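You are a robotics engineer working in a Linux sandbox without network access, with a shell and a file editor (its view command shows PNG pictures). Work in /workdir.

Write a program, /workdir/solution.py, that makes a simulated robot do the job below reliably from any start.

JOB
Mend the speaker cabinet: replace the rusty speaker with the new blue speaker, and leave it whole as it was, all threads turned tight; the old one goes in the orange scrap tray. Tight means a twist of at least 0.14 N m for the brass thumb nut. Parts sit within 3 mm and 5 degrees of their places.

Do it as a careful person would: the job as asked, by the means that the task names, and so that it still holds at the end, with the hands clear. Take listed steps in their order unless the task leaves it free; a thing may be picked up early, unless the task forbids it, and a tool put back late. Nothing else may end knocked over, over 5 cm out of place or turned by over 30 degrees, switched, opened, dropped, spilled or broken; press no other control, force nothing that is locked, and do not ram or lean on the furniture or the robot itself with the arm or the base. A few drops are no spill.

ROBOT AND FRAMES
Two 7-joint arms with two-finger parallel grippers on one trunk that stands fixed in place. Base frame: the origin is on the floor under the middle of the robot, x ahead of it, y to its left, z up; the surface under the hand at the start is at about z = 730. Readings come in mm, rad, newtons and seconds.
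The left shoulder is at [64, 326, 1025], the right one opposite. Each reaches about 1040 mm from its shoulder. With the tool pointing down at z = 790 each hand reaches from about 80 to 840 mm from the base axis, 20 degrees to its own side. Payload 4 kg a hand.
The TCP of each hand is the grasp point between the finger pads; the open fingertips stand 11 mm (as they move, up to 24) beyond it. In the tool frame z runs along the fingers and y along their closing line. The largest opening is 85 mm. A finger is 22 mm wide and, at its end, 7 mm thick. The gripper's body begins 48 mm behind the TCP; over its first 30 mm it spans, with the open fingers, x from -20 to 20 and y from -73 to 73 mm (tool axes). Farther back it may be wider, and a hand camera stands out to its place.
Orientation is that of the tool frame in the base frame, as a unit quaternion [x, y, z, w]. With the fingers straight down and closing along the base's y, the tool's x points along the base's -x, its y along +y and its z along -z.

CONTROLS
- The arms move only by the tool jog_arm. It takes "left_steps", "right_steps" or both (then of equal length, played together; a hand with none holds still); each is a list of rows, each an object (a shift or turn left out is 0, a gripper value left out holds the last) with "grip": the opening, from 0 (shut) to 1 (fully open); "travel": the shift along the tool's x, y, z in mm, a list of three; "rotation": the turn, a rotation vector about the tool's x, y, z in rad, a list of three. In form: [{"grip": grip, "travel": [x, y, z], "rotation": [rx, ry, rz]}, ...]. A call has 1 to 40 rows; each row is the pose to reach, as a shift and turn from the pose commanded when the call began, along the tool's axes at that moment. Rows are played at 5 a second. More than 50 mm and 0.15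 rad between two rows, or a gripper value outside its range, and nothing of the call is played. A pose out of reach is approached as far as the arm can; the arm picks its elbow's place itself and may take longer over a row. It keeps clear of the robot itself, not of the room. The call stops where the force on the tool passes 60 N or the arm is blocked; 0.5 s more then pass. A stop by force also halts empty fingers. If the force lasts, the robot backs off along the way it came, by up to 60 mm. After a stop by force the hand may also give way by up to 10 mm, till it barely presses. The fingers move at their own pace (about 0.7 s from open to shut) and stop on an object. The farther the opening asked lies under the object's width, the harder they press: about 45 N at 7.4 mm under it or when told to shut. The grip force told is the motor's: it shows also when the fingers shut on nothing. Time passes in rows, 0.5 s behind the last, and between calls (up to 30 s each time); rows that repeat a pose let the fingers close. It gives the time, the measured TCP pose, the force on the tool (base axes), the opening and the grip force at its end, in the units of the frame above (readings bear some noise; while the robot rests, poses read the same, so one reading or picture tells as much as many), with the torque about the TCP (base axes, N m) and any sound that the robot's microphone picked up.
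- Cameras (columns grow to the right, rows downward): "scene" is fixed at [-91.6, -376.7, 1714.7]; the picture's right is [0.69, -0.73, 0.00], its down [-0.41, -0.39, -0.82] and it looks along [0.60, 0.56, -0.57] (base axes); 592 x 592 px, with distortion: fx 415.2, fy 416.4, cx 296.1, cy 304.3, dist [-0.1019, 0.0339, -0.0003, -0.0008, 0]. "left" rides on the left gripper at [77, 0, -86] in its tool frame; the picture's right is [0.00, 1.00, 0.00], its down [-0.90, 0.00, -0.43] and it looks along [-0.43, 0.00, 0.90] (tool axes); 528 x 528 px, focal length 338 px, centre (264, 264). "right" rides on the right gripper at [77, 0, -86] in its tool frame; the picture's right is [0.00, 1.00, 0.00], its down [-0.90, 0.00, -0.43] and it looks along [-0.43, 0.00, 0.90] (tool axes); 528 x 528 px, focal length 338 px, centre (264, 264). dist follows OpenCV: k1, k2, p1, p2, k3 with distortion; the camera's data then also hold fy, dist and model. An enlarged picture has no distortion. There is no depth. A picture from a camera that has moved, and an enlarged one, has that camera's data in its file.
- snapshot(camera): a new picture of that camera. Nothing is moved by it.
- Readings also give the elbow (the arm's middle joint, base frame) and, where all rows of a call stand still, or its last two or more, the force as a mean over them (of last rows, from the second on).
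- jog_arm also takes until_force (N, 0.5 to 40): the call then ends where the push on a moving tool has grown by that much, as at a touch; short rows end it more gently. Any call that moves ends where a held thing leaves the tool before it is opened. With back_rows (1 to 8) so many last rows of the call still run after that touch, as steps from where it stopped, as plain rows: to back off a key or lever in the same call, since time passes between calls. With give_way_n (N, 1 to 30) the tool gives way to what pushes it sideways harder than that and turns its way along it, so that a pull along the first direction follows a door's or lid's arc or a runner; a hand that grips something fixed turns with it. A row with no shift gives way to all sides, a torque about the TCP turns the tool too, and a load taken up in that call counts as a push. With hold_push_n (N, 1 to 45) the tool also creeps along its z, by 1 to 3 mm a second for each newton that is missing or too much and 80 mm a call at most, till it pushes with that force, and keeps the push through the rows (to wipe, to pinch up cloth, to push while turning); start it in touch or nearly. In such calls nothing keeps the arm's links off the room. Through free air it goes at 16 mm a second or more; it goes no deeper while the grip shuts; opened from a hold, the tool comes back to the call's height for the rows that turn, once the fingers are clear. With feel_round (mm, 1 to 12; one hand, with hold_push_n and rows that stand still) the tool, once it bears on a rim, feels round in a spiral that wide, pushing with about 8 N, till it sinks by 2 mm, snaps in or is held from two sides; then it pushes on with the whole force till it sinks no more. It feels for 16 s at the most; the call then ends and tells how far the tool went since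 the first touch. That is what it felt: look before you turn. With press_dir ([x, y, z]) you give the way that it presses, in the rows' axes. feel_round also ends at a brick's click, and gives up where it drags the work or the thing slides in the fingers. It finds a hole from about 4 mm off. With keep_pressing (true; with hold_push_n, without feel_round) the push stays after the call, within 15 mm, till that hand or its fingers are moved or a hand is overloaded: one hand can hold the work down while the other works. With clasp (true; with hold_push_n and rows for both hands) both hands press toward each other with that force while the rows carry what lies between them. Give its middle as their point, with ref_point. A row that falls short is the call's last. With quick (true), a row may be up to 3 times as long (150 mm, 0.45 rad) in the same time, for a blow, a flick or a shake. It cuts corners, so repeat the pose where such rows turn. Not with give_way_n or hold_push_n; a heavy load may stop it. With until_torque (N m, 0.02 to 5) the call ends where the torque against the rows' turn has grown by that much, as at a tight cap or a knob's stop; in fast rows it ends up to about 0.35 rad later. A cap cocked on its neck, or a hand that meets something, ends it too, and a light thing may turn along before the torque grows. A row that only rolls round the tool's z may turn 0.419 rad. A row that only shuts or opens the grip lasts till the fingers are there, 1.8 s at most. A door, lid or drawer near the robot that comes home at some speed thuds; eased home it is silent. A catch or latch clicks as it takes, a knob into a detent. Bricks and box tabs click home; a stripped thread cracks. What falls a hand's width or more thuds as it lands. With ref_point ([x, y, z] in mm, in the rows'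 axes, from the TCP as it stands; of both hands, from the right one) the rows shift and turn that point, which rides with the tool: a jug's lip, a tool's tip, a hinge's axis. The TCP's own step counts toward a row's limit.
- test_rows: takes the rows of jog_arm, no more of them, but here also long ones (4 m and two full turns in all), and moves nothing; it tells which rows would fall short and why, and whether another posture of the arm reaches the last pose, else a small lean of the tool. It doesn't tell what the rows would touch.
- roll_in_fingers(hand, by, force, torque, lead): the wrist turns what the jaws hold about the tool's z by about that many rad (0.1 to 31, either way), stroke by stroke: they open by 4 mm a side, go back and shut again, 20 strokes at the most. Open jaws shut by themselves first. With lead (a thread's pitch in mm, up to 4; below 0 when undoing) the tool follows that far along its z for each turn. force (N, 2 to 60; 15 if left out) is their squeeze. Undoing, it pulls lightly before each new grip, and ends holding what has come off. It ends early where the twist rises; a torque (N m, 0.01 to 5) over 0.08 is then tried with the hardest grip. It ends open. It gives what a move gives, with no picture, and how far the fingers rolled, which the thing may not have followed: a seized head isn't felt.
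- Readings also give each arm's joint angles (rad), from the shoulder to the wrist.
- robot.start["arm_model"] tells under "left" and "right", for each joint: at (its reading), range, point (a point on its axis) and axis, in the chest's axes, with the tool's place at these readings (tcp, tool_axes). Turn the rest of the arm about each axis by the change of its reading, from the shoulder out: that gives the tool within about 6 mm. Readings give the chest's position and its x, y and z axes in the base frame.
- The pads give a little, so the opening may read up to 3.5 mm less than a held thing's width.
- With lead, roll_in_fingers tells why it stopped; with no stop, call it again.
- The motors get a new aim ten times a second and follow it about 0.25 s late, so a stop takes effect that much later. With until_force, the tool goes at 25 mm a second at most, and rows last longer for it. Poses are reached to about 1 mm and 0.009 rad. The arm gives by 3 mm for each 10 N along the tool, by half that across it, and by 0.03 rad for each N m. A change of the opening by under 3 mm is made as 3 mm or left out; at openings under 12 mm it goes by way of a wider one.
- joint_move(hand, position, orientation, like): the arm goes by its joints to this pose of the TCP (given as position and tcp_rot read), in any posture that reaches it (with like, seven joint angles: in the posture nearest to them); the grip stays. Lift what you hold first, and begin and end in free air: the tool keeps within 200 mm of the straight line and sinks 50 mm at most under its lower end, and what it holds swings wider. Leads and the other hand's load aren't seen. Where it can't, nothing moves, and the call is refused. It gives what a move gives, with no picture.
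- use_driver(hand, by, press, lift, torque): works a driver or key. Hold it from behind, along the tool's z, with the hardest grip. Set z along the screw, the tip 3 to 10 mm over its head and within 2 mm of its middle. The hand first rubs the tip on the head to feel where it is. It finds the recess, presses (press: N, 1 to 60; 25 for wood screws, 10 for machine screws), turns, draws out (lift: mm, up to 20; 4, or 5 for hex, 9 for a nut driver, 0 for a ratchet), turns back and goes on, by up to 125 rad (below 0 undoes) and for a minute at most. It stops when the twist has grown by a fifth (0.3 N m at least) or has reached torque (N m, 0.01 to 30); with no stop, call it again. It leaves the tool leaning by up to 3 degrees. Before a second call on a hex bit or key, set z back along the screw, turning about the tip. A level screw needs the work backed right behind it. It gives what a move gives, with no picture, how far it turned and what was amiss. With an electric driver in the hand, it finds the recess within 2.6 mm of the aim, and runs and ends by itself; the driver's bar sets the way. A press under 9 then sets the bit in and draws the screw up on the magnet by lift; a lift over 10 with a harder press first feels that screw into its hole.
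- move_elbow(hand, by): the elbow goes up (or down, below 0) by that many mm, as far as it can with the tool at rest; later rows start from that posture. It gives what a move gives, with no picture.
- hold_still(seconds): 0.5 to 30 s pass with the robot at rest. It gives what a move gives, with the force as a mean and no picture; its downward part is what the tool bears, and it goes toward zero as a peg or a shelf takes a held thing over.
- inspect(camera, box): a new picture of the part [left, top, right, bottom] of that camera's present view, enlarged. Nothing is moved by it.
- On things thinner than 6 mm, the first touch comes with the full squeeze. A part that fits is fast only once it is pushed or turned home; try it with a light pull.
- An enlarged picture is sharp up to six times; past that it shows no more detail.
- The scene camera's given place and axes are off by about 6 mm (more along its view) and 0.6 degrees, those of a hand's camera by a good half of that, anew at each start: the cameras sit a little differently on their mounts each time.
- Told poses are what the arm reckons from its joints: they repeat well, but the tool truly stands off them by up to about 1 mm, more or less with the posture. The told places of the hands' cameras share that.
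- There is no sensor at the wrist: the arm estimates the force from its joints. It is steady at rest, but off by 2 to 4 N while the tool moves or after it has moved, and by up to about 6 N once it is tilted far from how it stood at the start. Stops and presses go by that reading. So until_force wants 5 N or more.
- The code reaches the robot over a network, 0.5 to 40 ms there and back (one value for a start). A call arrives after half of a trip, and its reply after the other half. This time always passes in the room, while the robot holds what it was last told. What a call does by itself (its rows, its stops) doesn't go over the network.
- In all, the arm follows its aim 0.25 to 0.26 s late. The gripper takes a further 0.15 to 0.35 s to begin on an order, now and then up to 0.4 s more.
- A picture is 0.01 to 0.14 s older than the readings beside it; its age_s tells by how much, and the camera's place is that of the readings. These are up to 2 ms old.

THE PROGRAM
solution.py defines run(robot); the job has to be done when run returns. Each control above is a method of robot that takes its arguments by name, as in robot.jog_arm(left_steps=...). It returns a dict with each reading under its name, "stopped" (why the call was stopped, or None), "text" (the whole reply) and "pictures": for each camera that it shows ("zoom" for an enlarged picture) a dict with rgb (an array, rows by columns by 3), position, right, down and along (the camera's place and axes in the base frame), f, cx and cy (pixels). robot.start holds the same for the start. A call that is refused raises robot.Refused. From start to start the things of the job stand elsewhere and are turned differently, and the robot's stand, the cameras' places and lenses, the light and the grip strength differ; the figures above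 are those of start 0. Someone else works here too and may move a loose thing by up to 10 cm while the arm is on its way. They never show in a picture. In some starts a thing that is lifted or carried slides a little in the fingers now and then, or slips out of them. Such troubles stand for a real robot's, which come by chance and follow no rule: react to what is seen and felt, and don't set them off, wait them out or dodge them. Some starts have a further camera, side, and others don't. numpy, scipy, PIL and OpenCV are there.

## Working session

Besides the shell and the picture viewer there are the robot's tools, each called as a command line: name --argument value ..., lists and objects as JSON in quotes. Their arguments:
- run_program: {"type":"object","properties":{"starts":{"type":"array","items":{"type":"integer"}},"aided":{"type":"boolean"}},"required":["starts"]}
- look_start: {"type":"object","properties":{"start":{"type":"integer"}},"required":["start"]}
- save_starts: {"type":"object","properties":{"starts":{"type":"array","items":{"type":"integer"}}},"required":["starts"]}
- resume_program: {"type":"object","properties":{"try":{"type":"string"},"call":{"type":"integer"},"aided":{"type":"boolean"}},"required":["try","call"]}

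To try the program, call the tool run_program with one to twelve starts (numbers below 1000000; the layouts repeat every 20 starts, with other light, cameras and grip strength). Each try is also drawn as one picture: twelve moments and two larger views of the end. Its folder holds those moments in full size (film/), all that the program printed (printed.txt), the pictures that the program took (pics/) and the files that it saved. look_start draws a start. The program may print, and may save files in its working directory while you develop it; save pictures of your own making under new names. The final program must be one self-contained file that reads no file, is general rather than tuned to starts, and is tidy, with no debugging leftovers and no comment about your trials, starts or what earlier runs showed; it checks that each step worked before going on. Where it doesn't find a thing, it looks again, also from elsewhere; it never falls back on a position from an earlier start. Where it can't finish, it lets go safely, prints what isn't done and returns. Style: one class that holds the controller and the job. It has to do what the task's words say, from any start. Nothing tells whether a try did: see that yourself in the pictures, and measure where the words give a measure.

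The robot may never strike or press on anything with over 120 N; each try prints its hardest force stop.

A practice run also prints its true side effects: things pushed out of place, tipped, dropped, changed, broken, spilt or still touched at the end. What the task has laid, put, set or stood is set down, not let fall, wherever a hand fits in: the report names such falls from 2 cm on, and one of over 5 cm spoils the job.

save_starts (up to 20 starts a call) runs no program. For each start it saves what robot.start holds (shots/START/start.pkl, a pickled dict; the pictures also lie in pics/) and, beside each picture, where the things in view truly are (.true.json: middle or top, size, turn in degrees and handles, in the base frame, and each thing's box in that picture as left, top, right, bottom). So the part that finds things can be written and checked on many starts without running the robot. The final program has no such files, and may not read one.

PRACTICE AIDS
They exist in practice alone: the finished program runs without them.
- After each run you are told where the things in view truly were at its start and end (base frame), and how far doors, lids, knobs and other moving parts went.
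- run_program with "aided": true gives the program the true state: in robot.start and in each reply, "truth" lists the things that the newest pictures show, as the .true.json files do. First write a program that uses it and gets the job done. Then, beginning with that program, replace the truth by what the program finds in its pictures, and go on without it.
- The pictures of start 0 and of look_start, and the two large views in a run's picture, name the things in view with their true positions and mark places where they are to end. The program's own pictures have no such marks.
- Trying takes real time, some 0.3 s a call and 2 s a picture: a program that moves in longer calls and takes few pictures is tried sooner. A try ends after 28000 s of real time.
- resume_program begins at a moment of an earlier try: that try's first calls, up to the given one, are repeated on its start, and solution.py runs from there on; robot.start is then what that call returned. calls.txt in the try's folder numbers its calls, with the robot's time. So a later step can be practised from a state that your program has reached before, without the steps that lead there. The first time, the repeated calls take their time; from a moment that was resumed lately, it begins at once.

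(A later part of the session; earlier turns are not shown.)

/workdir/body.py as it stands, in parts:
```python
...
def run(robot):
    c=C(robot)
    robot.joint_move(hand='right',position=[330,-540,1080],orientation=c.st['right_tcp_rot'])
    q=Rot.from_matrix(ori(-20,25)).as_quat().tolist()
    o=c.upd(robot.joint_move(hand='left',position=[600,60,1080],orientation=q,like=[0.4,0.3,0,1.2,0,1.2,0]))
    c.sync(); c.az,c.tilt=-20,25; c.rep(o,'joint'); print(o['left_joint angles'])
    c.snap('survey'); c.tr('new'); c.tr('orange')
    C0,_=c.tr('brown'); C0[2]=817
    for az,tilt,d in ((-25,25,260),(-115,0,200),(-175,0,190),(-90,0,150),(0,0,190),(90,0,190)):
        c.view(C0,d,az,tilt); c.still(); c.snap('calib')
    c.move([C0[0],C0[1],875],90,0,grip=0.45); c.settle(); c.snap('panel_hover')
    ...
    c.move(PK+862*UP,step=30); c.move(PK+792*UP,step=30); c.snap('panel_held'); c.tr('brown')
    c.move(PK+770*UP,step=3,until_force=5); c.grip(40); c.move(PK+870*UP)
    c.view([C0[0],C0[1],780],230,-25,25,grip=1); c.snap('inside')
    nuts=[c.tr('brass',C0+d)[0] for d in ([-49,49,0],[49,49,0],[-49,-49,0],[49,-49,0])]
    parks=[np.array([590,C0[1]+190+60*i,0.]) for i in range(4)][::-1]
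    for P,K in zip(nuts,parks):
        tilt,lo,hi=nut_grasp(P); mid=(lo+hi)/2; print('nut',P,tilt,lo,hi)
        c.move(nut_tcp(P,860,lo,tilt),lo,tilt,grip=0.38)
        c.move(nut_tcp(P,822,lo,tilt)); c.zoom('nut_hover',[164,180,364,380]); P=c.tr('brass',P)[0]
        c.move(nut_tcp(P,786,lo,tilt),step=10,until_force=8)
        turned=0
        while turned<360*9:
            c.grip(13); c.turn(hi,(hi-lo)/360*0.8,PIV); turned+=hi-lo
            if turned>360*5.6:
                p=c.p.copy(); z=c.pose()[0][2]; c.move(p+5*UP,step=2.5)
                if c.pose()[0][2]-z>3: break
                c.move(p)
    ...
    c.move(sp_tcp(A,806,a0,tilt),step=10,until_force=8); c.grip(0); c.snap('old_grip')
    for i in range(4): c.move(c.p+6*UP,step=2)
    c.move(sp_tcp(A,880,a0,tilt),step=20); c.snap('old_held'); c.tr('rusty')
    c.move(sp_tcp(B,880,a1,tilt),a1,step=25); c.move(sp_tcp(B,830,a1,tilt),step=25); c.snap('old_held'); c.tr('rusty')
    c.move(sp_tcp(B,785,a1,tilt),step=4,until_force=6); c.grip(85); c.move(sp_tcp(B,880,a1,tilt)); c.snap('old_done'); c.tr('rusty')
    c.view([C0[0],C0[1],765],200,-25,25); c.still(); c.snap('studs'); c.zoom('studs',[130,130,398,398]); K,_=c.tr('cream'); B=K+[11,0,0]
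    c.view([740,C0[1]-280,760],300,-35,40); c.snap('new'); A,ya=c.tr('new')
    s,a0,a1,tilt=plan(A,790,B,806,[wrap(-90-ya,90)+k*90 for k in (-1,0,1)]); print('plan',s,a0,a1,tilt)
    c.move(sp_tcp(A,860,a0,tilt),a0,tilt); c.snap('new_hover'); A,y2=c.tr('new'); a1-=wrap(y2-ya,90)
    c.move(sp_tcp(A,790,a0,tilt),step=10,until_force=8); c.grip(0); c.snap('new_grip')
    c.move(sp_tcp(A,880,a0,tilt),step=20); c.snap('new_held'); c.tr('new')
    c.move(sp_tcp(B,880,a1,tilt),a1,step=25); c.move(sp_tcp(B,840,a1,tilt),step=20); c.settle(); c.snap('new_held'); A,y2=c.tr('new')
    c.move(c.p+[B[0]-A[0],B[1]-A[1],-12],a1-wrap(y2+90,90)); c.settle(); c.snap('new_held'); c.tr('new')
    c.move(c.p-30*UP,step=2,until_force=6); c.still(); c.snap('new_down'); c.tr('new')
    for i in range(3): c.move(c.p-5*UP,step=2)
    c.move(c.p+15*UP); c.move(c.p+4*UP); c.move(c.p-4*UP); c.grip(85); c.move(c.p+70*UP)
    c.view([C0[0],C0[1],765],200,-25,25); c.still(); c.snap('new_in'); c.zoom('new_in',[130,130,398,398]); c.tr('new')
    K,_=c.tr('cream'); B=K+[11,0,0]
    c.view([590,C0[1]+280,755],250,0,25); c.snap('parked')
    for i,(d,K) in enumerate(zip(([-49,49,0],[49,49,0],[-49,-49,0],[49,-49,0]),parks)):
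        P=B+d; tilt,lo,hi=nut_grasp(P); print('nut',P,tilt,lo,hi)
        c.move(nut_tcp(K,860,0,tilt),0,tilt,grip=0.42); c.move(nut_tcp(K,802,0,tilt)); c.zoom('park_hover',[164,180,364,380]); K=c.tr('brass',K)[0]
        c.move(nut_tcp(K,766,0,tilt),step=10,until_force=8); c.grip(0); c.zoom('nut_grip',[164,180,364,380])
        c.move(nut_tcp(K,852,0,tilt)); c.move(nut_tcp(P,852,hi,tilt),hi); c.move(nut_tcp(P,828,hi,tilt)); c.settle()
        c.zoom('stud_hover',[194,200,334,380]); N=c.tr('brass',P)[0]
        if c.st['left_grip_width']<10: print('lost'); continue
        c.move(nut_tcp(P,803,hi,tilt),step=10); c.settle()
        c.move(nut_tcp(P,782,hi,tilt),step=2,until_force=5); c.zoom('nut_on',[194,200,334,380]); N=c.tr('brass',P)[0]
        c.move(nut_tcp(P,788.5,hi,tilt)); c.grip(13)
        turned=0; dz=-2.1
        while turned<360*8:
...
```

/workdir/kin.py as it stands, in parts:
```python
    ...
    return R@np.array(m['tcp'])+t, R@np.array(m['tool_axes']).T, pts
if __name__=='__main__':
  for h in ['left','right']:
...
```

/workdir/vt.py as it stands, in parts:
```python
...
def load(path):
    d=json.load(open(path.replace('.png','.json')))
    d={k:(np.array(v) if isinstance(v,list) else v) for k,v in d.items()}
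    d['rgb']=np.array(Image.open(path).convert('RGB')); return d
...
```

View /tmp/a.jpg

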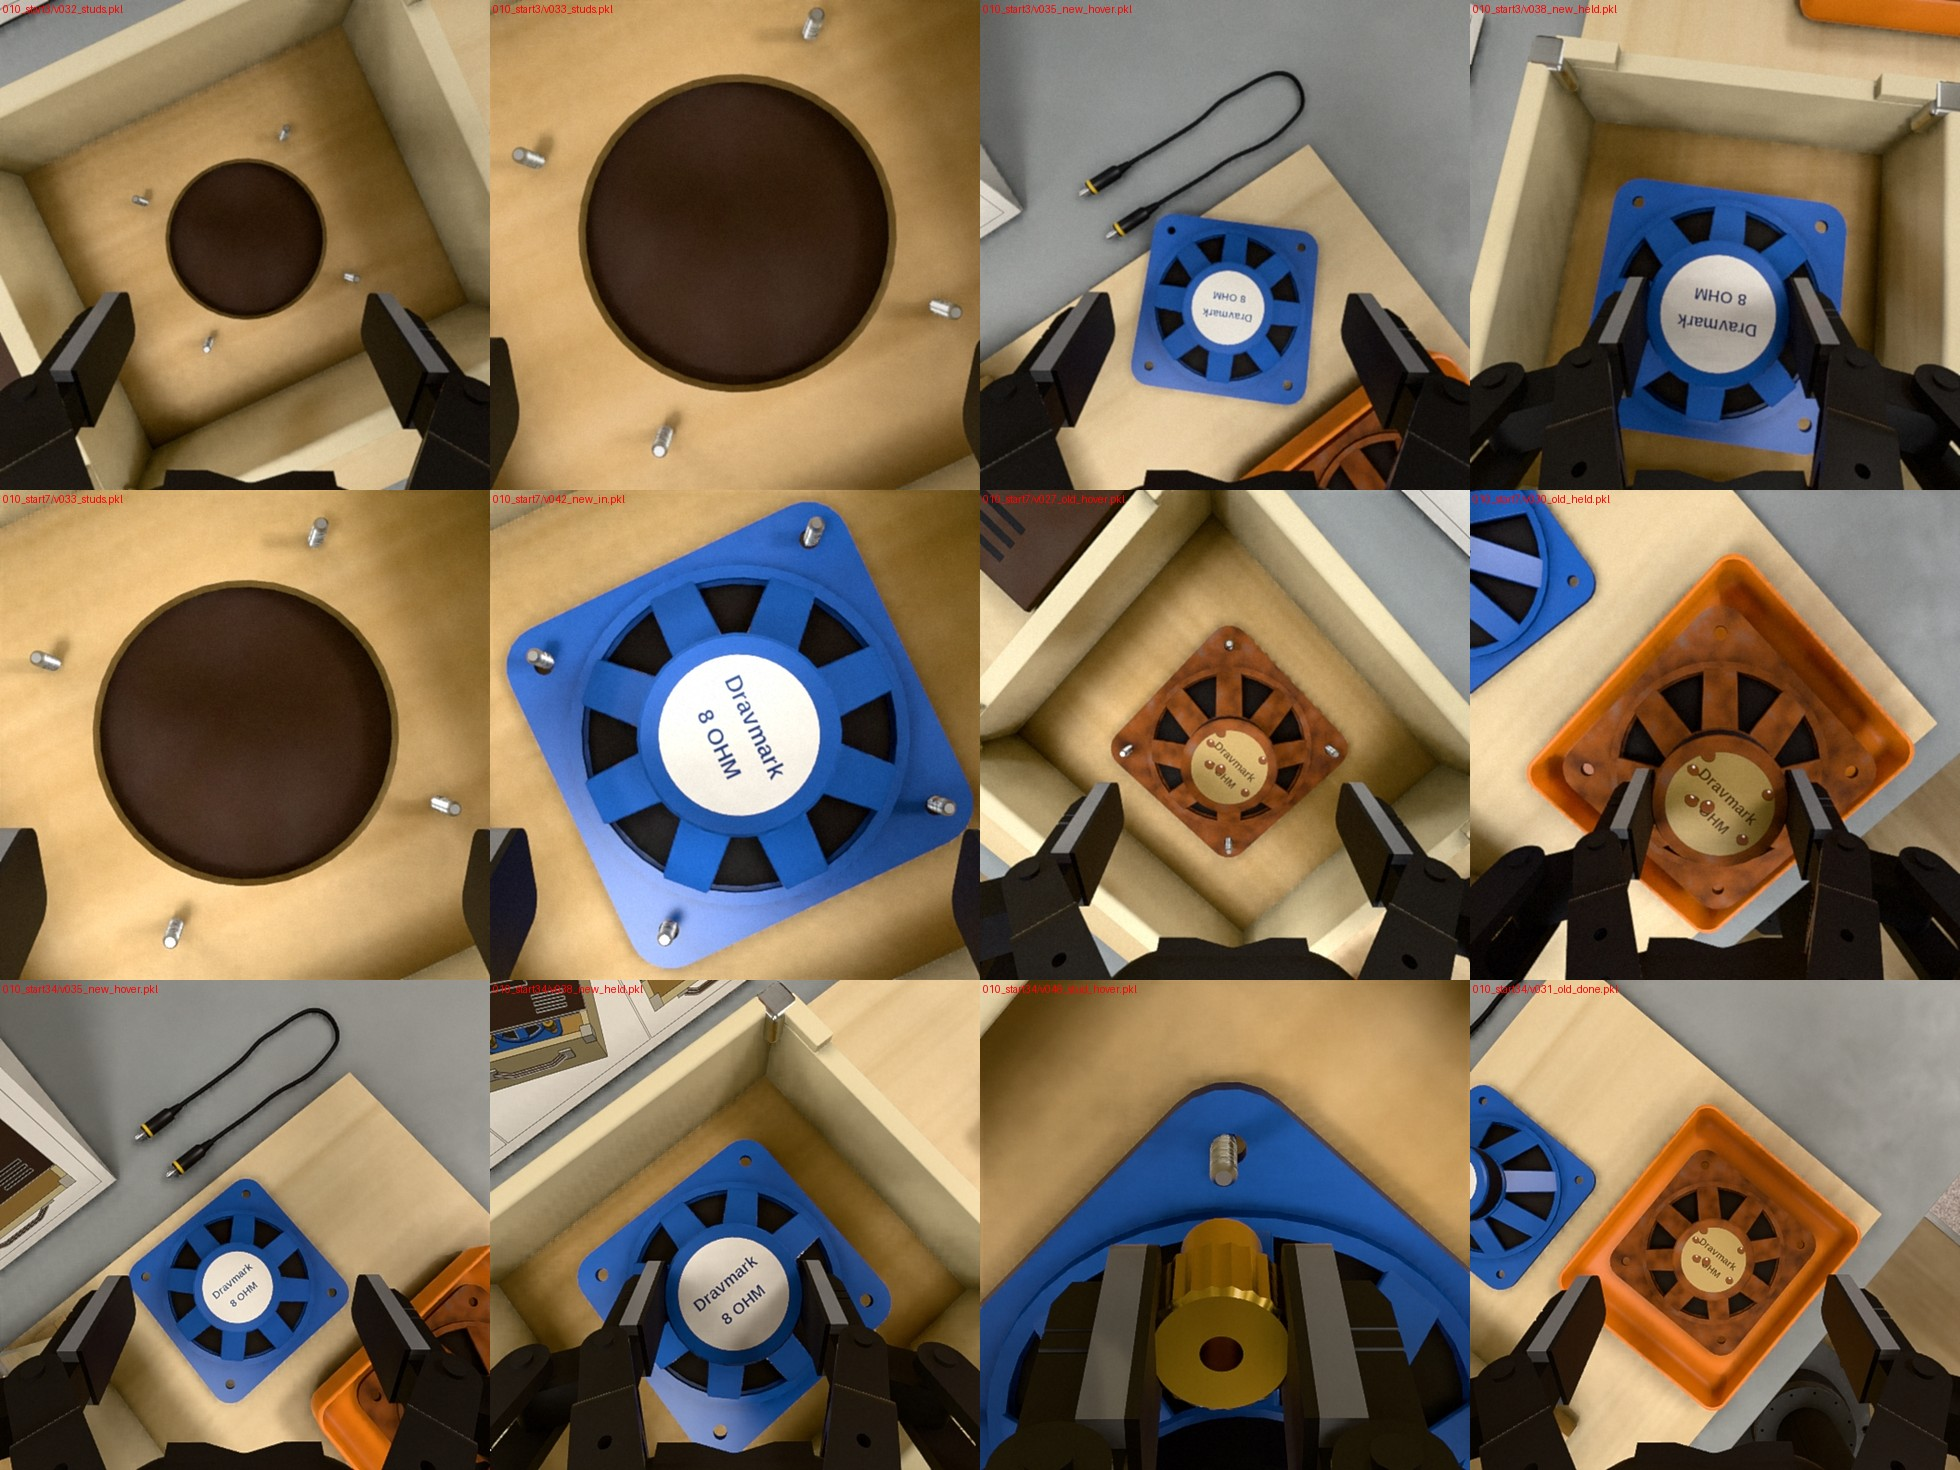

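```bash
mkdir -p /workdir/dev && cd /workdir/dev && cat > core.py <<'E'
import numpy as np, cv2
from types import SimpleNamespace as NS
from scipy.spatial.transform import Rotation
UP=np.array([0,0,1.])
def rot(v): return Rotation.from_rotvec(v).as_matrix()
def spin(a): return rot(np.radians(a)*UP)
def yaw_of(R): return np.degrees(np.arctan2(R[1,0]-R[0,1],R[0,0]+R[1,1]))
def wrap(a,p=360): return (a+p/2)%p-p/2
GREY=np.array([1,1,1.])/3; WARM=np.array([1,0,-1.]); BLUE=-WARM
def circle(r,z,x=0,y=0,n=40):
    a=np.arange(n)*2*np.pi/n; out=np.c_[np.cos(a),np.sin(a),0*a]
    return out*r+[x,y,z],out
def box(hx,hy,z,x=0,y=0,step=4,trim=1.5):
    P,N=[],[]
    for n,t,h,l in (((1,0,0),(0,1,0),hx,hy),((0,1,0),(1,0,0),hy,hx)):
        for s in np.linspace(trim-l,l-trim,max(2,int(2*l/step))):
            for k in (1,-1):
                P.append(k*h*np.array(n)+s*np.array(t)+[x,y,z]); N.append(k*np.array(n,float))
    return np.array(P),np.array(N)
def edges(colour,*parts): return np.vstack([p for p,_ in parts]),np.vstack([n for _,n in parts]),colour
class V:
    mount=np.zeros(6)
    def view(self,d):
        pic=d['pic']
        return NS(rgb=cv2.GaussianBlur(pic['rgb'].astype(np.float32),(0,0),0.7),f=pic['f'],centre=np.array([pic['cx'],pic['cy']])-0.5,
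          eye=np.array(pic['position']),axes=Rotation.from_matrix(np.c_[pic['right'],pic['down'],pic['along']]).as_matrix(),tcp=d['pose'][0],tool=d['pose'][1],width=d['width'],truth=d['truth'])
    def camera(self,v,mount=None):
        m=self.mount if mount is None else mount
        return v.eye+v.axes@m[:3],v.axes@rot(m[3:])
    def project(self,v,P,mount=None):
        eye,axes=self.camera(v,mount); q=(P-eye)@axes
        return v.centre+v.f*q[...,:2]/np.maximum(q[...,2:],1)
    def rays(self,v,uv):
        eye,axes=self.camera(v); uv=np.asarray(uv,float)
        return eye,np.concatenate([(uv-v.centre)/v.f,np.ones(uv.shape[:-1]+(1,))],-1)@axes.T
    def visible(self,v,P):
        uv=self.project(v,P); ok=((uv>3)&(uv<len(v.rgb)-4)).all(-1)
        eye=(self.camera(v)[0]-v.tcp)@v.tool; d=(P-v.tcp)@v.tool-eye
        tip=25-14*(v.width/85)**2.5
        for x in (13,4,-4,-13):
            k=(x-eye[0])/np.minimum(d[...,0],-1e-6); y=np.abs(eye[1]+k*d[...,1])-v.width/2; z=eye[2]+k*d[...,2]
            ok&=(k>1.05)|(z>tip+3)|((y<-2.5)&(z>-42))|(y>14+0.8*(tip-z))
        return ok
    def sample(self,img,uv):
        uv=uv.astype(np.float32); return cv2.remap(img,uv[...,0],uv[...,1],cv2.INTER_LINEAR,borderMode=cv2.BORDER_REPLICATE)
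    def trace(self,v,P,N,colour,span):
        "colour falls along N"
        uv=self.project(v,P)
        eye=self.camera(v)[0]; depth=(P-eye)@v.axes[:,2]; mm=depth/v.f
        T=np.cross(N[:,:3],UP) if N.shape[1]==3 else N[:,3:]
        t=self.project(v,P+0.1*T)-uv; n=np.c_[t[:,1],-t[:,0]]; n/=np.linalg.norm(n,axis=1,keepdims=True)+1e-12
        n*=np.sign(((self.project(v,P+0.1*N[:,:3])-uv)*n).sum(1))[:,None]
        reach=max(2.5,span/np.median(mm)); step=max(0.5,reach/24); s=np.arange(-np.ceil(reach/step)-2,np.ceil(reach/step)+3)*step
        line=uv[:,None]+s[None,:,None]*n[:,None]; side=np.c_[n[:,1],-n[:,0]][:,None]
        rgb=sum(self.sample(v.rgb,line+k*side) for k in (-1,0,1))/3
        d=rgb[:,:-4]+rgb[:,1:-3]-rgb[:,3:-1]-rgb[:,4:]
        g=np.linalg.norm(d,axis=2) if colour is None else d@colour
        i=np.clip(np.argmax(g*(1-0.4*(s[2:-2]/reach)**2),1),1,g.shape[1]-2); r=np.arange(len(g))
        a,b,c=g[r,i-1],g[r,i],g[r,i+1]
        off=s[2:-2][i]+step*np.clip(0.5*(a-c)/np.minimum(a-2*b+c,-1e-6),-1,1)
        ok=(b>=np.maximum(a,c))&(b>6)
        return uv+off[:,None]*n,n*mm[:,None],ok
    def fit(self,views,model,p,R,free,spans,mount=False):
        free=list(free)+(list(range(6,12)) if mount else []); h=np.array([.01]*3+[1e-4]*3+[.01]*3+[1e-4]*3)
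        for span in spans:
            obs=[]; total=0
            for v in views:
                for P,N,colour in (model(R.T@(self.camera(v)[0]-p)) if callable(model) else model):
                    vis=self.visible(v,p+P@R.T)
                    if not vis.any(): continue
                    P,N=P[vis],N[vis]; total+=len(P)
                    if N.shape[1]==3: N=np.c_[N,np.cross(N,UP)]
                    uv,n,ok=self.trace(v,p+P@R.T,np.c_[N[:,:3]@R.T,N[:,3:]@R.T],colour,span)
                    obs.append((v,P[ok],uv[ok],n[ok]))
            if total<8: return p,R,0,0
            def res(x): return np.concatenate([((self.project(v,p+x[:3]+P@(rot(x[3:6])@R).T,self.mount+x[6:])-uv)*n).sum(1) for v,P,uv,n in obs])
            x=np.zeros(12); r=res(x); J=np.stack([(res(np.eye(12)[k]*h[k])-r)/h[k] for k in free],1)
            prior=np.diag(np.array([.1]*3+[2]*3+[.3]*3+[100]*3)[free]**2)
            for it in range(8):
                w=1/(1+(r/(span*(0.5 if it<3 else 0.25)))**2)**2
                x[free]-=np.linalg.solve(J.T@(w[:,None]*J)+prior,J.T@(w*r)+prior@x[free]); r=res(x)
            p,R,self.mount=p+x[:3],rot(x[3:6])@R,self.mount+x[6:]
        self.last=(obs,r)
        return p,R,(np.abs(r)<0.6*span).sum()/total,total
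def panel_model(a=45,b=95,c=(28,39,50),w=2.5):
    return [edges(BLUE,*[box(w,(b-a)/2,0,i*x,j*(a+b)/2) for i in(1,-1) for j in(1,-1) for x in c])]
def ld(s,tag,run='010'):
    import glob,pickle
    return [V().view(pickle.load(open(f,'rb'))) for f in sorted(glob.glob(f'/workdir/runs/{run}_start{s}/v*_{tag}.pkl'))]
def tr(v,name): return [t for t in v.truth if t['name'].startswith(name)]
S=(2,3,5,6,7,8,9,10,11,17,19,34)
np.set_printoptions(precision=2,suppress=True,linewidth=200)
E
cat > t1.py <<'E'
from core import *
import pickle
M={}
for s in S:
    j=V(); vs=ld(s,'calib')+ld(s,'panel_hover'); c=np.array(tr(vs[0],'brown')[0]['centre']); p=np.r_[c[:2],817.]
    model=panel_model()
    p,R,q,n=j.fit(vs,model,p,np.eye(3),[0,1,2,5],(5,5,3,2,1,1),True)
    obs,r=j.last
    per=[j.fit([v],model,p,R,[0,1,2,5],(1,1))[0]-p for v in vs]
    print(s,p-[c[0],c[1],817],'%.2f q %.2f n %d rms %.2f'%(yaw_of(R),q,n,np.median(np.abs(r))),j.mount[:3],np.degrees(j.mount[3:]),'view sd',np.std(per,0))
    M[s]=j.mount
    # residual per edge kind
    acc={}
    for v in vs:
        pv,Rv,_,_=j.fit([v],model,p,R,range(6),(1,1)); obs,r=j.last; _,P,uv,nn=obs[0]
        for Pi,ri in zip(P,r):
            key=('y',round(abs(Pi[1]))) if round(abs(Pi[1]),1) in (45,95) else ('x',round(abs(Pi[0]),1))
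            acc.setdefault(key,[]).append(ri)
    if s in(2,7,34): print({k:round(float(np.median(x)),2) for k,x in sorted(acc.items())})
pickle.dump(M,open('mounts.pkl','wb'))
E
time python3 t1.py
```

```text
2 [ 0.14 -0.05  1.05] 0.06 q 0.94 n 2082 rms 0.06 [ 1.47 -3.54  0.31] [-0.26  0.04 -0.39] view sd [0.04 0.16 0.09]
{('x', np.float64(25.5)): 0.02, ('x', np.float64(30.5)): 0.03, ('x', np.float64(36.5)): 0.03, ('x', np.float64(41.5)): 0.02, ('x', np.float64(47.5)): 0.01, ('x', np.float64(52.5)): 0.01, ('y', 45): 0.01, ('y', 95): -0.0}
3 [ 0.4  -0.63  0.68] -0.09 q 0.77 n 2044 rms 0.15 [-1.07  2.11  5.34] [-0.26 -0.08 -0.1 ] view sd [0.1  0.13 0.14]
5 [-0.79 -1.08  0.26] 0.17 q 0.85 n 2053 rms 0.12 [ 1.22  1.04 -2.39] [ 0.21  0.25 -0.46] view sd [0.04 0.13 0.25]
6 [0.45 0.25 0.46] -0.55 q 0.81 n 2046 rms 0.16 [0.81 2.21 2.69] [ 0.25 -0.4   0.49] view sd [0.08 0.18 0.23]
7 [-0.09 -0.68  1.1 ] 0.32 q 0.85 n 2044 rms 0.18 [-1.97  1.87 -3.5 ] [ 0.12 -0.13 -0.36] view sd [0.16 0.08 0.34]
{('x', np.float64(25.5)): 0.17, ('x', np.float64(30.5)): 0.11, ('x', np.float64(36.5)): 0.16, ('x', np.float64(41.5)): 0.08, ('x', np.float64(47.5)): 0.14, ('x', np.float64(52.5)): 0.06, ('y', 45): 0.19, ('y', 95): 0.03}
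8 [ 0.03 -0.19  0.67] -0.42 q 0.89 n 2050 rms 0.08 [-0.3   0.55  1.36] [ 0.07 -0.09  0.3 ] view sd [0.08 0.2  0.16]
9 [-0.39  0.03  1.51] 0.32 q 0.82 n 2044 rms 0.17 [ 1.64  0.34 -1.38] [ 0.16 -0.32 -0.48] view sd [0.12 0.15 0.28]
10 [-0.65  0.22  0.33] -0.54 q 0.88 n 2063 rms 0.08 [-0.35 -0.77 -2.69] [-0.05 -0.13  0.25] view sd [0.08 0.08 0.23]
11 [-0.74 -0.31  0.02] -0.37 q 0.72 n 2031 rms 0.15 [2.   2.97 2.7 ] [ 0.18 -0.22 -0.05] view sd [0.08 0.1  0.35]
17 [ 0.26 -0.16  1.01] -0.55 q 0.69 n 2022 rms 0.16 [3.19 2.53 2.3 ] [0.01 0.03 0.36] view sd [0.07 0.14 0.2 ]
19 [-0.12  0.41  0.41] -0.53 q 0.75 n 2071 rms 0.14 [ 3.58 -3.25 -3.44] [-0.1   0.07  0.36] view sd [0.11 0.12 0.36]
34 [-0.12  0.2   0.91] -0.14 q 0.84 n 2049 rms 0.10 [ 0.22 -0.2   0.96] [-0.49  0.24  0.29] view sd [0.06 0.12 0.19]
{('x', np.float64(25.5)): 0.1, ('x', np.float64(30.5)): 0.09, ('x', np.float64(36.5)): 0.11, ('x', np.float64(41.5)): 0.07, ('x', np.float64(47.5)): 0.09, ('x', np.float64(52.5)): 0.06, ('y', 45): 0.1, ('y', 95): 0.03}
real	0m5.637s
user	0m3.116s
sys	0m0.341s
```

```bash
cd /workdir/dev && cat > t2.py <<'E'
from core import *
import pickle
M=pickle.load(open('mounts.pkl','rb'))
bore=lambda r:[edges(-GREY,circle(r,0))]
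for s in S:
    j=V(); j.mount=M[s]; out=[]
    for v in ld(s,'nut_hover'):
        t=min(tr(v,'brass'),key=lambda t:np.linalg.norm(np.array(t['centre'])-v.tcp)); c=np.array(t['centre'])+12*UP
        p,R,q,n=j.fit([v],bore(2.9),c,np.eye(3),[0,1],(2,1,.5,.5)); obs,r=j.last
        out.append('%s r%.2f'%(np.round(p-c,1)[:2],2.9-np.median(r)))
    print(s,*out)
    out=[]
    for v in ld(s,'nut_grip'):
        if not 17<v.width<20.5: continue
        t=min(tr(v,'brass'),key=lambda t:np.linalg.norm(np.array(t['centre'])-v.tcp)); c=np.array(t['centre'])+12*UP
        p,R,q,n=j.fit([v],bore(2.9),c,np.eye(3),[0,1],(2,1,.5,.5))
        out.append('%s'%np.round((p-v.tcp)@v.tool,2))
    print('    in hand',*out)
E
python3 t2.py; cat > t3.py <<'E'
from core import *
import pickle
from PIL import Image
M=pickle.load(open('mounts.pkl','rb'))
def ortho(j,v,p,R,half,res,grid=5):
    n=int(2*half/res); g=(np.arange(n)+.5)*res-half; X,Y=np.meshgrid(g,g)
    im=j.sample(v.rgb,j.project(v,p+np.stack([X,-Y,0*X],-1)@R.T)); im=(255*(np.clip(im,0,255)/255)**.7).astype(np.uint8); o=im.copy()
    for k in np.arange(-(half//grid)*grid,half+1,grid):
        i=int((k+half)/res); cv2.line(o,(i,0),(i,n),(0,255,0),1); cv2.line(o,(0,i),(n,i),(0,255,0),1)
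        if k%(2*grid)==0: cv2.putText(im,str(int(k)),(i,12),0,0.4,(255,0,0),1)
    return cv2.addWeighted(im,.85,o,.15,0)
if __name__=='__main__':
    j=V(); j.mount=M[2]; v=ld(2,'new_in')[1]; t=tr(v,'new')[0]; print(t); c=np.array(t['centre'])
    a=ortho(j,v,np.r_[c[:2],762],np.eye(3),65,0.15)
    j.mount=M[17]; v=ld(17,'nut_grip')[2]; t=tr(v,'brass')[0]; print(t); b=ortho(j,v,np.array(t['centre']),np.eye(3),20,40/433.1,grid=2)
    j.mount=M[2]; v=ld(2,'studs')[1]; d=ortho(j,v,np.r_[c[:2],758],np.eye(3),65,130/433.1)
    Image.fromarray(np.hstack([a,np.vstack([b,d])])).save('/tmp/a.jpg',quality=92)
E
python3 t3.py
```

```text
2 [0.1 0.2] r2.83 [-0.  0.] r2.82 [0.7 0.2] r2.82 [0.2 0.5] r2.83
    in hand [-0.48 -0.35  9.  ] [-0.46 -0.3  11.1 ] [-1.43 -0.44 11.8 ]
3 [ 0.7 -1. ] r2.85 [ 0.4 -0.6] r2.83 [-0.1 -0.4] r2.78 [ 0.4 -0.4] r2.81
    in hand [-1.21  0.32  8.7 ] [ 0.37  0.25 10.5 ] [-1.14  0.13  9.9 ] [-0.34  0.39  9.7 ]
5 [-0.8 -1. ] r2.79 [-0.9 -1.1] r2.80 [-0.4 -0.8] r2.82 [-1.  -0.7] r2.81
    in hand [1.5  0.1  9.39] [0.38 0.26 9.2 ] [-0.63  0.04 10.1 ] [-0.68  0.07 10.4 ]
6 [-0.5  0.7] r2.81 [0.2 0.4] r2.77 [0.1 0.9] r2.79 [0.2 0.5] r2.80
    in hand [-0.36 -0.25  9.8 ] [-0.29 -0.04  9.5 ] [ 0.62 -0.18  9.1 ] [ 0.73  0.17 10.  ]
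7 [ 0.5 -1.1] r2.82 [-1.3  0.2] rnan [-0.1 -0.5] r2.82 [2.  1.1] r2.88
    in hand [0.55 0.06 9.8 ] [ 0.67  0.38 10.9 ] [ 0.11  0.43 10.  ] [-0.31  0.09 12.65]
8 [-0.  -0.3] r2.81 [0. 0.] r2.81 [0. 0.] r2.81 [0. 0.] r2.81
    in hand
9 [0.2 0.6] r2.82 [-0.8  0.1] r2.86 [0.4 0.1] r2.82 [-0.   0.2] r2.78
    in hand [-1.69 -0.01 10.1 ] [-1.81 -0.07 10.1 ] [-1.82 -0.18 10.2 ]
10 [-0.6  0.5] r2.83 [-0.8  0.2] r2.83 [-0.6 -0.1] r2.83 [-0.8 -0. ] r2.81
    in hand [-0.    0.03 11.9 ] [-1.39 -0.07 10.3 ] [-0.2  -0.16  9.3 ] [ 0.26 -0.37 11.4 ]
11 [-0.6  0.1] r2.76 [-0.5 -0.1] r2.83 [-0.8 -0.2] r2.84 [ 1. -0.] r2.82
    in hand [ 0.42 -0.3   9.1 ] [ 0.32 -0.5   9.5 ] [-1.04 -0.05 10.6 ] [-0.72 -0.45 10.4 ]
17 [0.4 0.1] r2.83 [ 2. -0.] r2.85 [ 0.8 -0.4] r2.80 [ 0.5 -0.2] r2.80
    in hand [-0.84 -0.31  8.89] [ 0.67 -0.63  9.1 ] [-1.53 -0.49  9.69]
19 [-0.3  0.7] r2.85 [-0.6  0.7] r2.84 [0.3 1. ] r2.81 [0.3 0.9] r2.84
    in hand [-1.88 -0.36  9.39] [-0.81 -0.71 10.3 ] [-1.14 -0.2  10.  ] [ 1.53 -0.26 12.34]
34 [-0.1  0.5] r2.83 [-0.1  1.2] r2.80 [0.8 0.6] r2.83 [0.1 0.2] r2.82
    in hand [ 0.85  0.62 10.  ] [-0.8  0.4 10.7] [ 1.49  0.89 11.37]
{'name': 'new blue speaker', 'centre': [681.0, 140.0, 782.0], 'size': [120.0, 120.0, 48.0], 'yaw': 0.0, 'tilt': 0, 'foot_top_z': [758.0, 806.0]}
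{'name': 'brass thumb nut', 'centre': [631.0, 189.0, 774.0], 'size': [20.0, 20.0, 24.0], 'yaw': -92.0, 'tilt': 0, 'foot_top_z': [762.0, 786.0]}
numpy/_core/fromnumeric.py:3860: RuntimeWarning: Mean of empty slice.
  return _methods._mean(a, axis=axis, dtype=dtype,
numpy/_core/_methods.py:144: RuntimeWarning: invalid value encountered in scalar divide
  ret = ret.dtype.type(ret / rcount)
```

View /tmp/a.jpg

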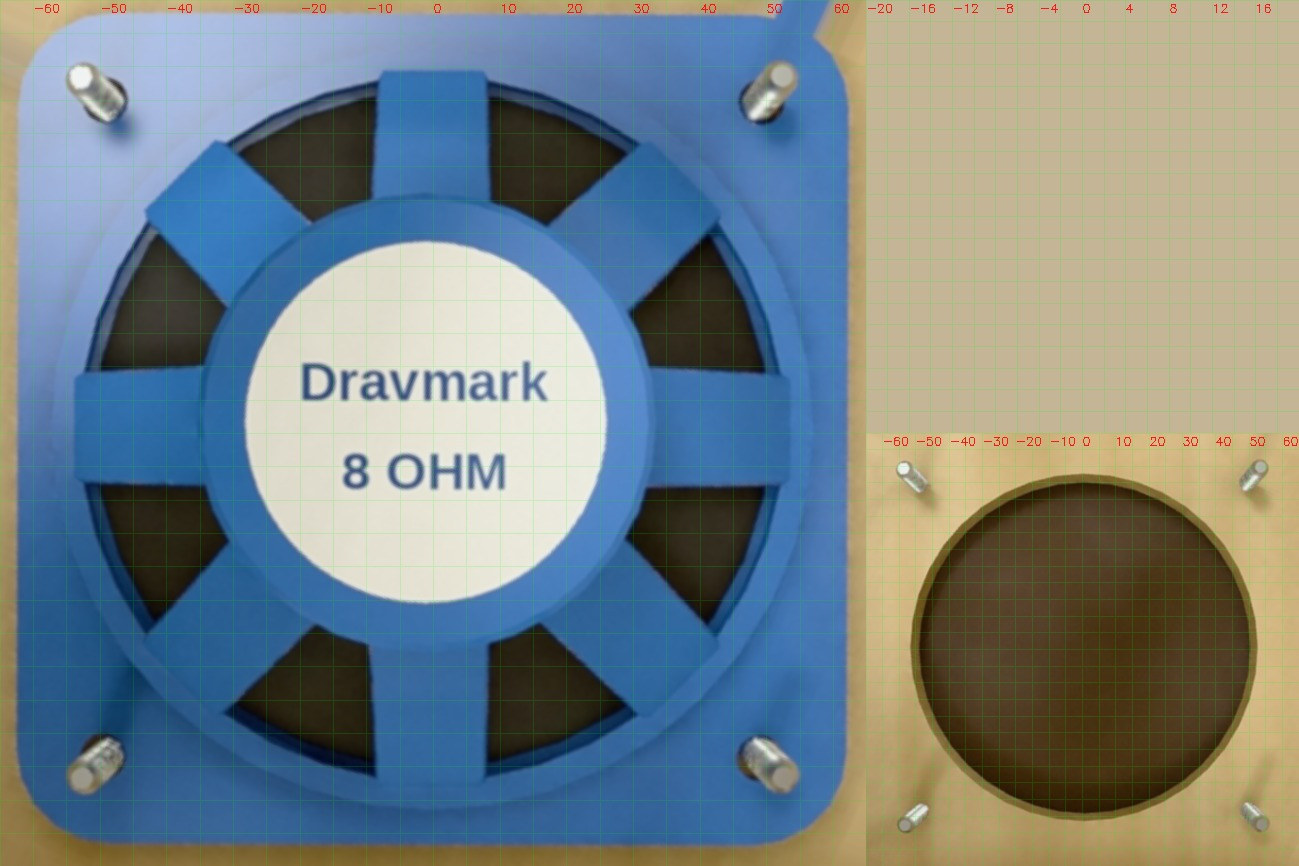

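```bash
cd /workdir/dev && cat > dims.py <<'E'
from core import *
import pickle
M=pickle.load(open('mounts.pkl','rb'))
def tune(make,th,sets,free=range(6),spans=(2,1.5,1,.7,.7,.5)):
    "sets: list of [mount, views, p, R]"
    th=dict(th); K=list(th)
    for span in spans:
        A=np.eye(len(K))*1e-2; b=np.zeros(len(K)); allr=[]
        for st in sets:
            j=V(); j.mount=st[0]
            st[2],st[3],q,n=j.fit(st[1],lambda e:make(e,**th),st[2],st[3],free,(span,)); p,R=st[2:]
            JJ=[];rr=[]
            for v in st[1]:
                e=R.T@(j.camera(v)[0]-p); base=make(e,**th); alts=[make(e,**{**th,k:th[k]+1e-3}) for k in K]
                for g,(P,N,col) in enumerate(base):
                    vis=j.visible(v,p+P@R.T)
                    if not vis.any() or any(len(a[g][0])!=len(P) for a in alts): continue
                    if N.shape[1]==3: N=np.c_[N,np.cross(N,UP)]
                    uv,n,ok=j.trace(v,p+P[vis]@R.T,np.c_[N[vis,:3]@R.T,N[vis,3:]@R.T],col,span)
                    f=lambda P,p=p,R=R:((j.project(v,p+P[vis]@R.T)-uv)*n).sum(1)[ok]
                    r=f(P); rr.append(r)
                    JJ.append(np.stack([(f(a[g][0])-r)/1e-3 for a in alts]+[(f(P,p+np.eye(6)[k][:3]*1e-3,rot(np.eye(6)[k][3:]*1e-3)@R)-r)/1e-3 for k in free],1))
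            J=np.vstack(JJ); r=np.concatenate(rr); w=1/(1+(r/(span*.3))**2)**2; allr.append(r)
            H=J.T@(w[:,None]*J); g=J.T@(w*r); k=len(K); Hi=np.linalg.inv(H[k:,k:]+1e-3*np.eye(len(free)))
            A+=H[:k,:k]-H[:k,k:]@Hi@H[k:,:k]; b+=g[:k]-H[:k,k:]@Hi@g[k:]
        d=-np.linalg.solve(A,b)
        for k,x in zip(K,d): th[k]+=np.clip(x,-3,3)
        print(span,'%.3f'%np.median(np.abs(np.concatenate(allr))),{k:round(float(x),2) for k,x in th.items()})
    return th
def speaker(eye,half,top,hole,label,lz,w,z1,z2,rim=None,lab=GREY):
    P,N=box(62,62,top,trim=16); P[:,:2]+=N[:,:2]*(half-62); P[((eye-P)*N).sum(1)>0,2]=0
    hp,hn,_=edges(None,*[circle(hole,top,49*i,49*j,12) for i in(1,-1) for j in(1,-1)])
    k=((eye-hp)*hn).sum(1)>0
    SP,SN=[],[]
    for a in range(0,360,45):
        for s in(1,-1):
            for f in np.linspace(0,1,5):
                SP.append(spin(a)@[32+13*f,s*w,z1+(z2-z1)*f]); SN.append(np.r_[spin(a)@[0,s,0],spin(a)@[13,0,z2-z1]/15])
    def clear(P,N,c):
        ok=np.ones(len(P),bool)
        for z,r in((20,42),(32,29),(48,29)):
            ok&=(P[:,2]>z-4)|(np.linalg.norm((P+(eye-P)*((z-P[:,2])/(eye[2]-P[:,2]))[:,None])[:,:2],axis=1)>r)
        return P[ok],N[ok],c
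    return [clear(P,N,rim),clear(hp[k],-hn[k],rim),edges(lab,circle(label,lz)),clear(np.array(SP),np.array(SN),GREY)]
if __name__=='__main__':
    sets=[]
    for s in (2,3,5,6,7,9,10,11,17,34):
        for tags in(('new','new_hover'),('new_in',),('new_grip',)):
            vs=sum([ld(s,t) for t in tags],[]); t=tr(vs[0],'new')[0]
            if t['tilt']==0: sets.append([M[s],vs,np.array(t['centre'])-23.5*UP,spin(t['yaw'])])
    th=tune(lambda e,**k:speaker(e,rim=BLUE,**k),dict(half=62,top=4,hole=3.4,label=21,lz=48,w=7,z1=27,z2=14),sets,spans=(3,2,1.5,1,1,.7,.7))
    print(np.array([np.r_[st[2][2]-tr(st[1][0],'new')[0]['foot_top_z'][0],np.degrees(st[3][:2,2])] for st in sets]).T)
E
python3 dims.py
```

```text
3 0.155 {'half': 61.93, 'top': 2.98, 'hole': 3.22, 'label': 21.15, 'lz': 47.01, 'w': 8.01, 'z1': 24.0, 'z2': 11.46}
2 0.076 {'half': 61.92, 'top': 2.62, 'hole': 3.19, 'label': 21.16, 'lz': 46.67, 'w': 8.1, 'z1': 21.84, 'z2': 10.91}
1.5 0.072 {'half': 61.92, 'top': 2.54, 'hole': 3.18, 'label': 21.15, 'lz': 46.61, 'w': 8.12, 'z1': 21.2, 'z2': 10.81}
1 0.066 {'half': 61.93, 'top': 2.58, 'hole': 3.17, 'label': 21.14, 'lz': 46.66, 'w': 8.12, 'z1': 21.08, 'z2': 10.85}
1 0.062 {'half': 61.94, 'top': 2.61, 'hole': 3.16, 'label': 21.14, 'lz': 46.68, 'w': 8.12, 'z1': 20.93, 'z2': 10.84}
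0.7 0.057 {'half': 61.94, 'top': 2.69, 'hole': 3.16, 'label': 21.14, 'lz': 46.73, 'w': 8.12, 'z1': 20.94, 'z2': 10.92}
0.7 0.057 {'half': 61.94, 'top': 2.76, 'hole': 3.15, 'label': 21.15, 'lz': 46.79, 'w': 8.12, 'z1': 20.97, 'z2': 10.97}
[[ 2.17  2.47  1.89  1.64  2.32  1.99  0.74  1.65  1.34  1.62  1.75  1.51  2.01  2.26  2.    1.96  2.61  2.17  1.35  1.72  1.18  0.76  1.83  1.74  1.76  2.51  2.63  1.32  1.98  2.  ]
 [-0.07 -0.05 -0.29 -0.    0.08  0.1   0.39  0.06 -0.06 -0.26 -0.06 -0.14 -0.09  0.14  0.07  0.07 -0.02 -0.09  0.13  0.07 -0.03  0.13  0.03 -0.1  -0.28 -0.03 -0.32  0.05 -0.04 -0.08]
 [-0.   -0.04  0.17 -0.31 -0.05 -0.09 -0.12 -0.03 -0.16  0.02 -0.06  0.01  0.09  0.13 -0.02 -0.14  0.08  0.02 -0.37 -0.11 -0.1  -0.85 -0.07 -0.31 -0.25 -0.13 -0.25  0.04  0.01 -0.04]]
```

```bash
cd /workdir/dev && cat > t4.py <<'E'
from core import *
import pickle
from PIL import Image
M=pickle.load(open('mounts.pkl','rb'))
def brass(rgb):
    r,g,b=np.moveaxis(rgb,-1,0)
    return np.clip((0.42-(b+4)/(g+8))/0.14,0,1)*np.clip(((g+1)/(r+1)-0.52)/0.1,0,1)*np.clip((g-22)/20,0,1)
rows=[]
for s,tags in((2,(('parked',0),('inside',0),('inside_new',0),('nut_hover',1))),(6,(('parked',0),('inside',0),('old_done',0),('nut_hover',2))),(8,(('parked',0),('inside',0),('survey',0),('nut_hover',3))),(17,(('parked',0),('inside',0),('inside_new',0),('nut_grip',2)))):
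    r=[]
    for t,i in tags:
        vs=ld(s,t) or ld(9,t); v=vs[i]; m=brass(v.rgb)[...,None]
        im=(v.rgb*(1-m)+m*np.array([255,0,255])).astype(np.uint8); r.append(cv2.resize(im,(400,400),interpolation=cv2.INTER_AREA))
    rows.append(np.hstack(r))
Image.fromarray(np.vstack(rows)).save('/tmp/a.jpg',quality=90)
# colour of the top face against the view direction
out=[]
for s in S:
    j=V(); j.mount=M[s]
    for tag in('parked','inside','inside_new','nut_hover','park_hover','old'):
        for v in ld(s,tag):
            for t in tr(v,'brass'):
                c=np.array(t['centre'])+12*UP
                P=c+circle(6,0,n=12)[0]
                if t['tilt'] or not j.visible(v,P).all() : continue
                col=np.median(j.sample(v.rgb,j.project(v,P)[None])[0],0); d=c-v.eye
                out.append([s,*np.degrees(np.arctan2(d[:2],-d[2])),col[1]/col[0],col[2]/col[1],col[1]])
out=np.array(out); bad=out[:,4]>0.35
print(len(out),bad.sum()); print(out[bad][::3,1:].round(2).tolist()); print(np.percentile(out[~bad,3:],[0,5,50,95,100],axis=0))
E
python3 t4.py
```

```text
213 56
[[-0.22, 20.17, 0.87, 0.68, 195.85], [-12.42, 12.18, 0.93, 0.85, 212.95], [-12.81, 12.76, 0.92, 0.87, 232.88], [-29.83, 0.09, 0.78, 0.36, 164.87], [-12.28, 12.67, 0.97, 0.83, 246.95], [-0.24, 7.02, 0.89, 0.68, 225.15], [-30.1, -0.6, 0.82, 0.36, 148.59], [0.26, 7.43, 0.94, 0.68, 237.99], [-12.81, 12.54, 0.82, 0.78, 204.7], [-12.73, 12.51, 1.0, 0.86, 254.3], [-0.53, 6.92, 0.91, 0.67, 231.97], [0.34, 20.96, 0.89, 0.66, 218.04], [-12.39, 12.58, 0.96, 0.87, 238.79], [-29.74, -0.09, 0.84, 0.41, 182.92], [-0.72, 6.89, 0.87, 0.69, 209.4], [-30.41, -0.56, 0.82, 0.39, 165.25], [-0.36, 7.3, 0.9, 0.74, 224.27], [0.26, 20.49, 0.83, 0.63, 205.41], [-12.76, 12.74, 0.95, 0.85, 241.01]]
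[[  0.66   0.01  44.53]
 [  0.7    0.09  84.83]
 [  0.77   0.17 102.38]
 [  0.82   0.32 150.95]
 [  0.86   0.35 170.53]]
```

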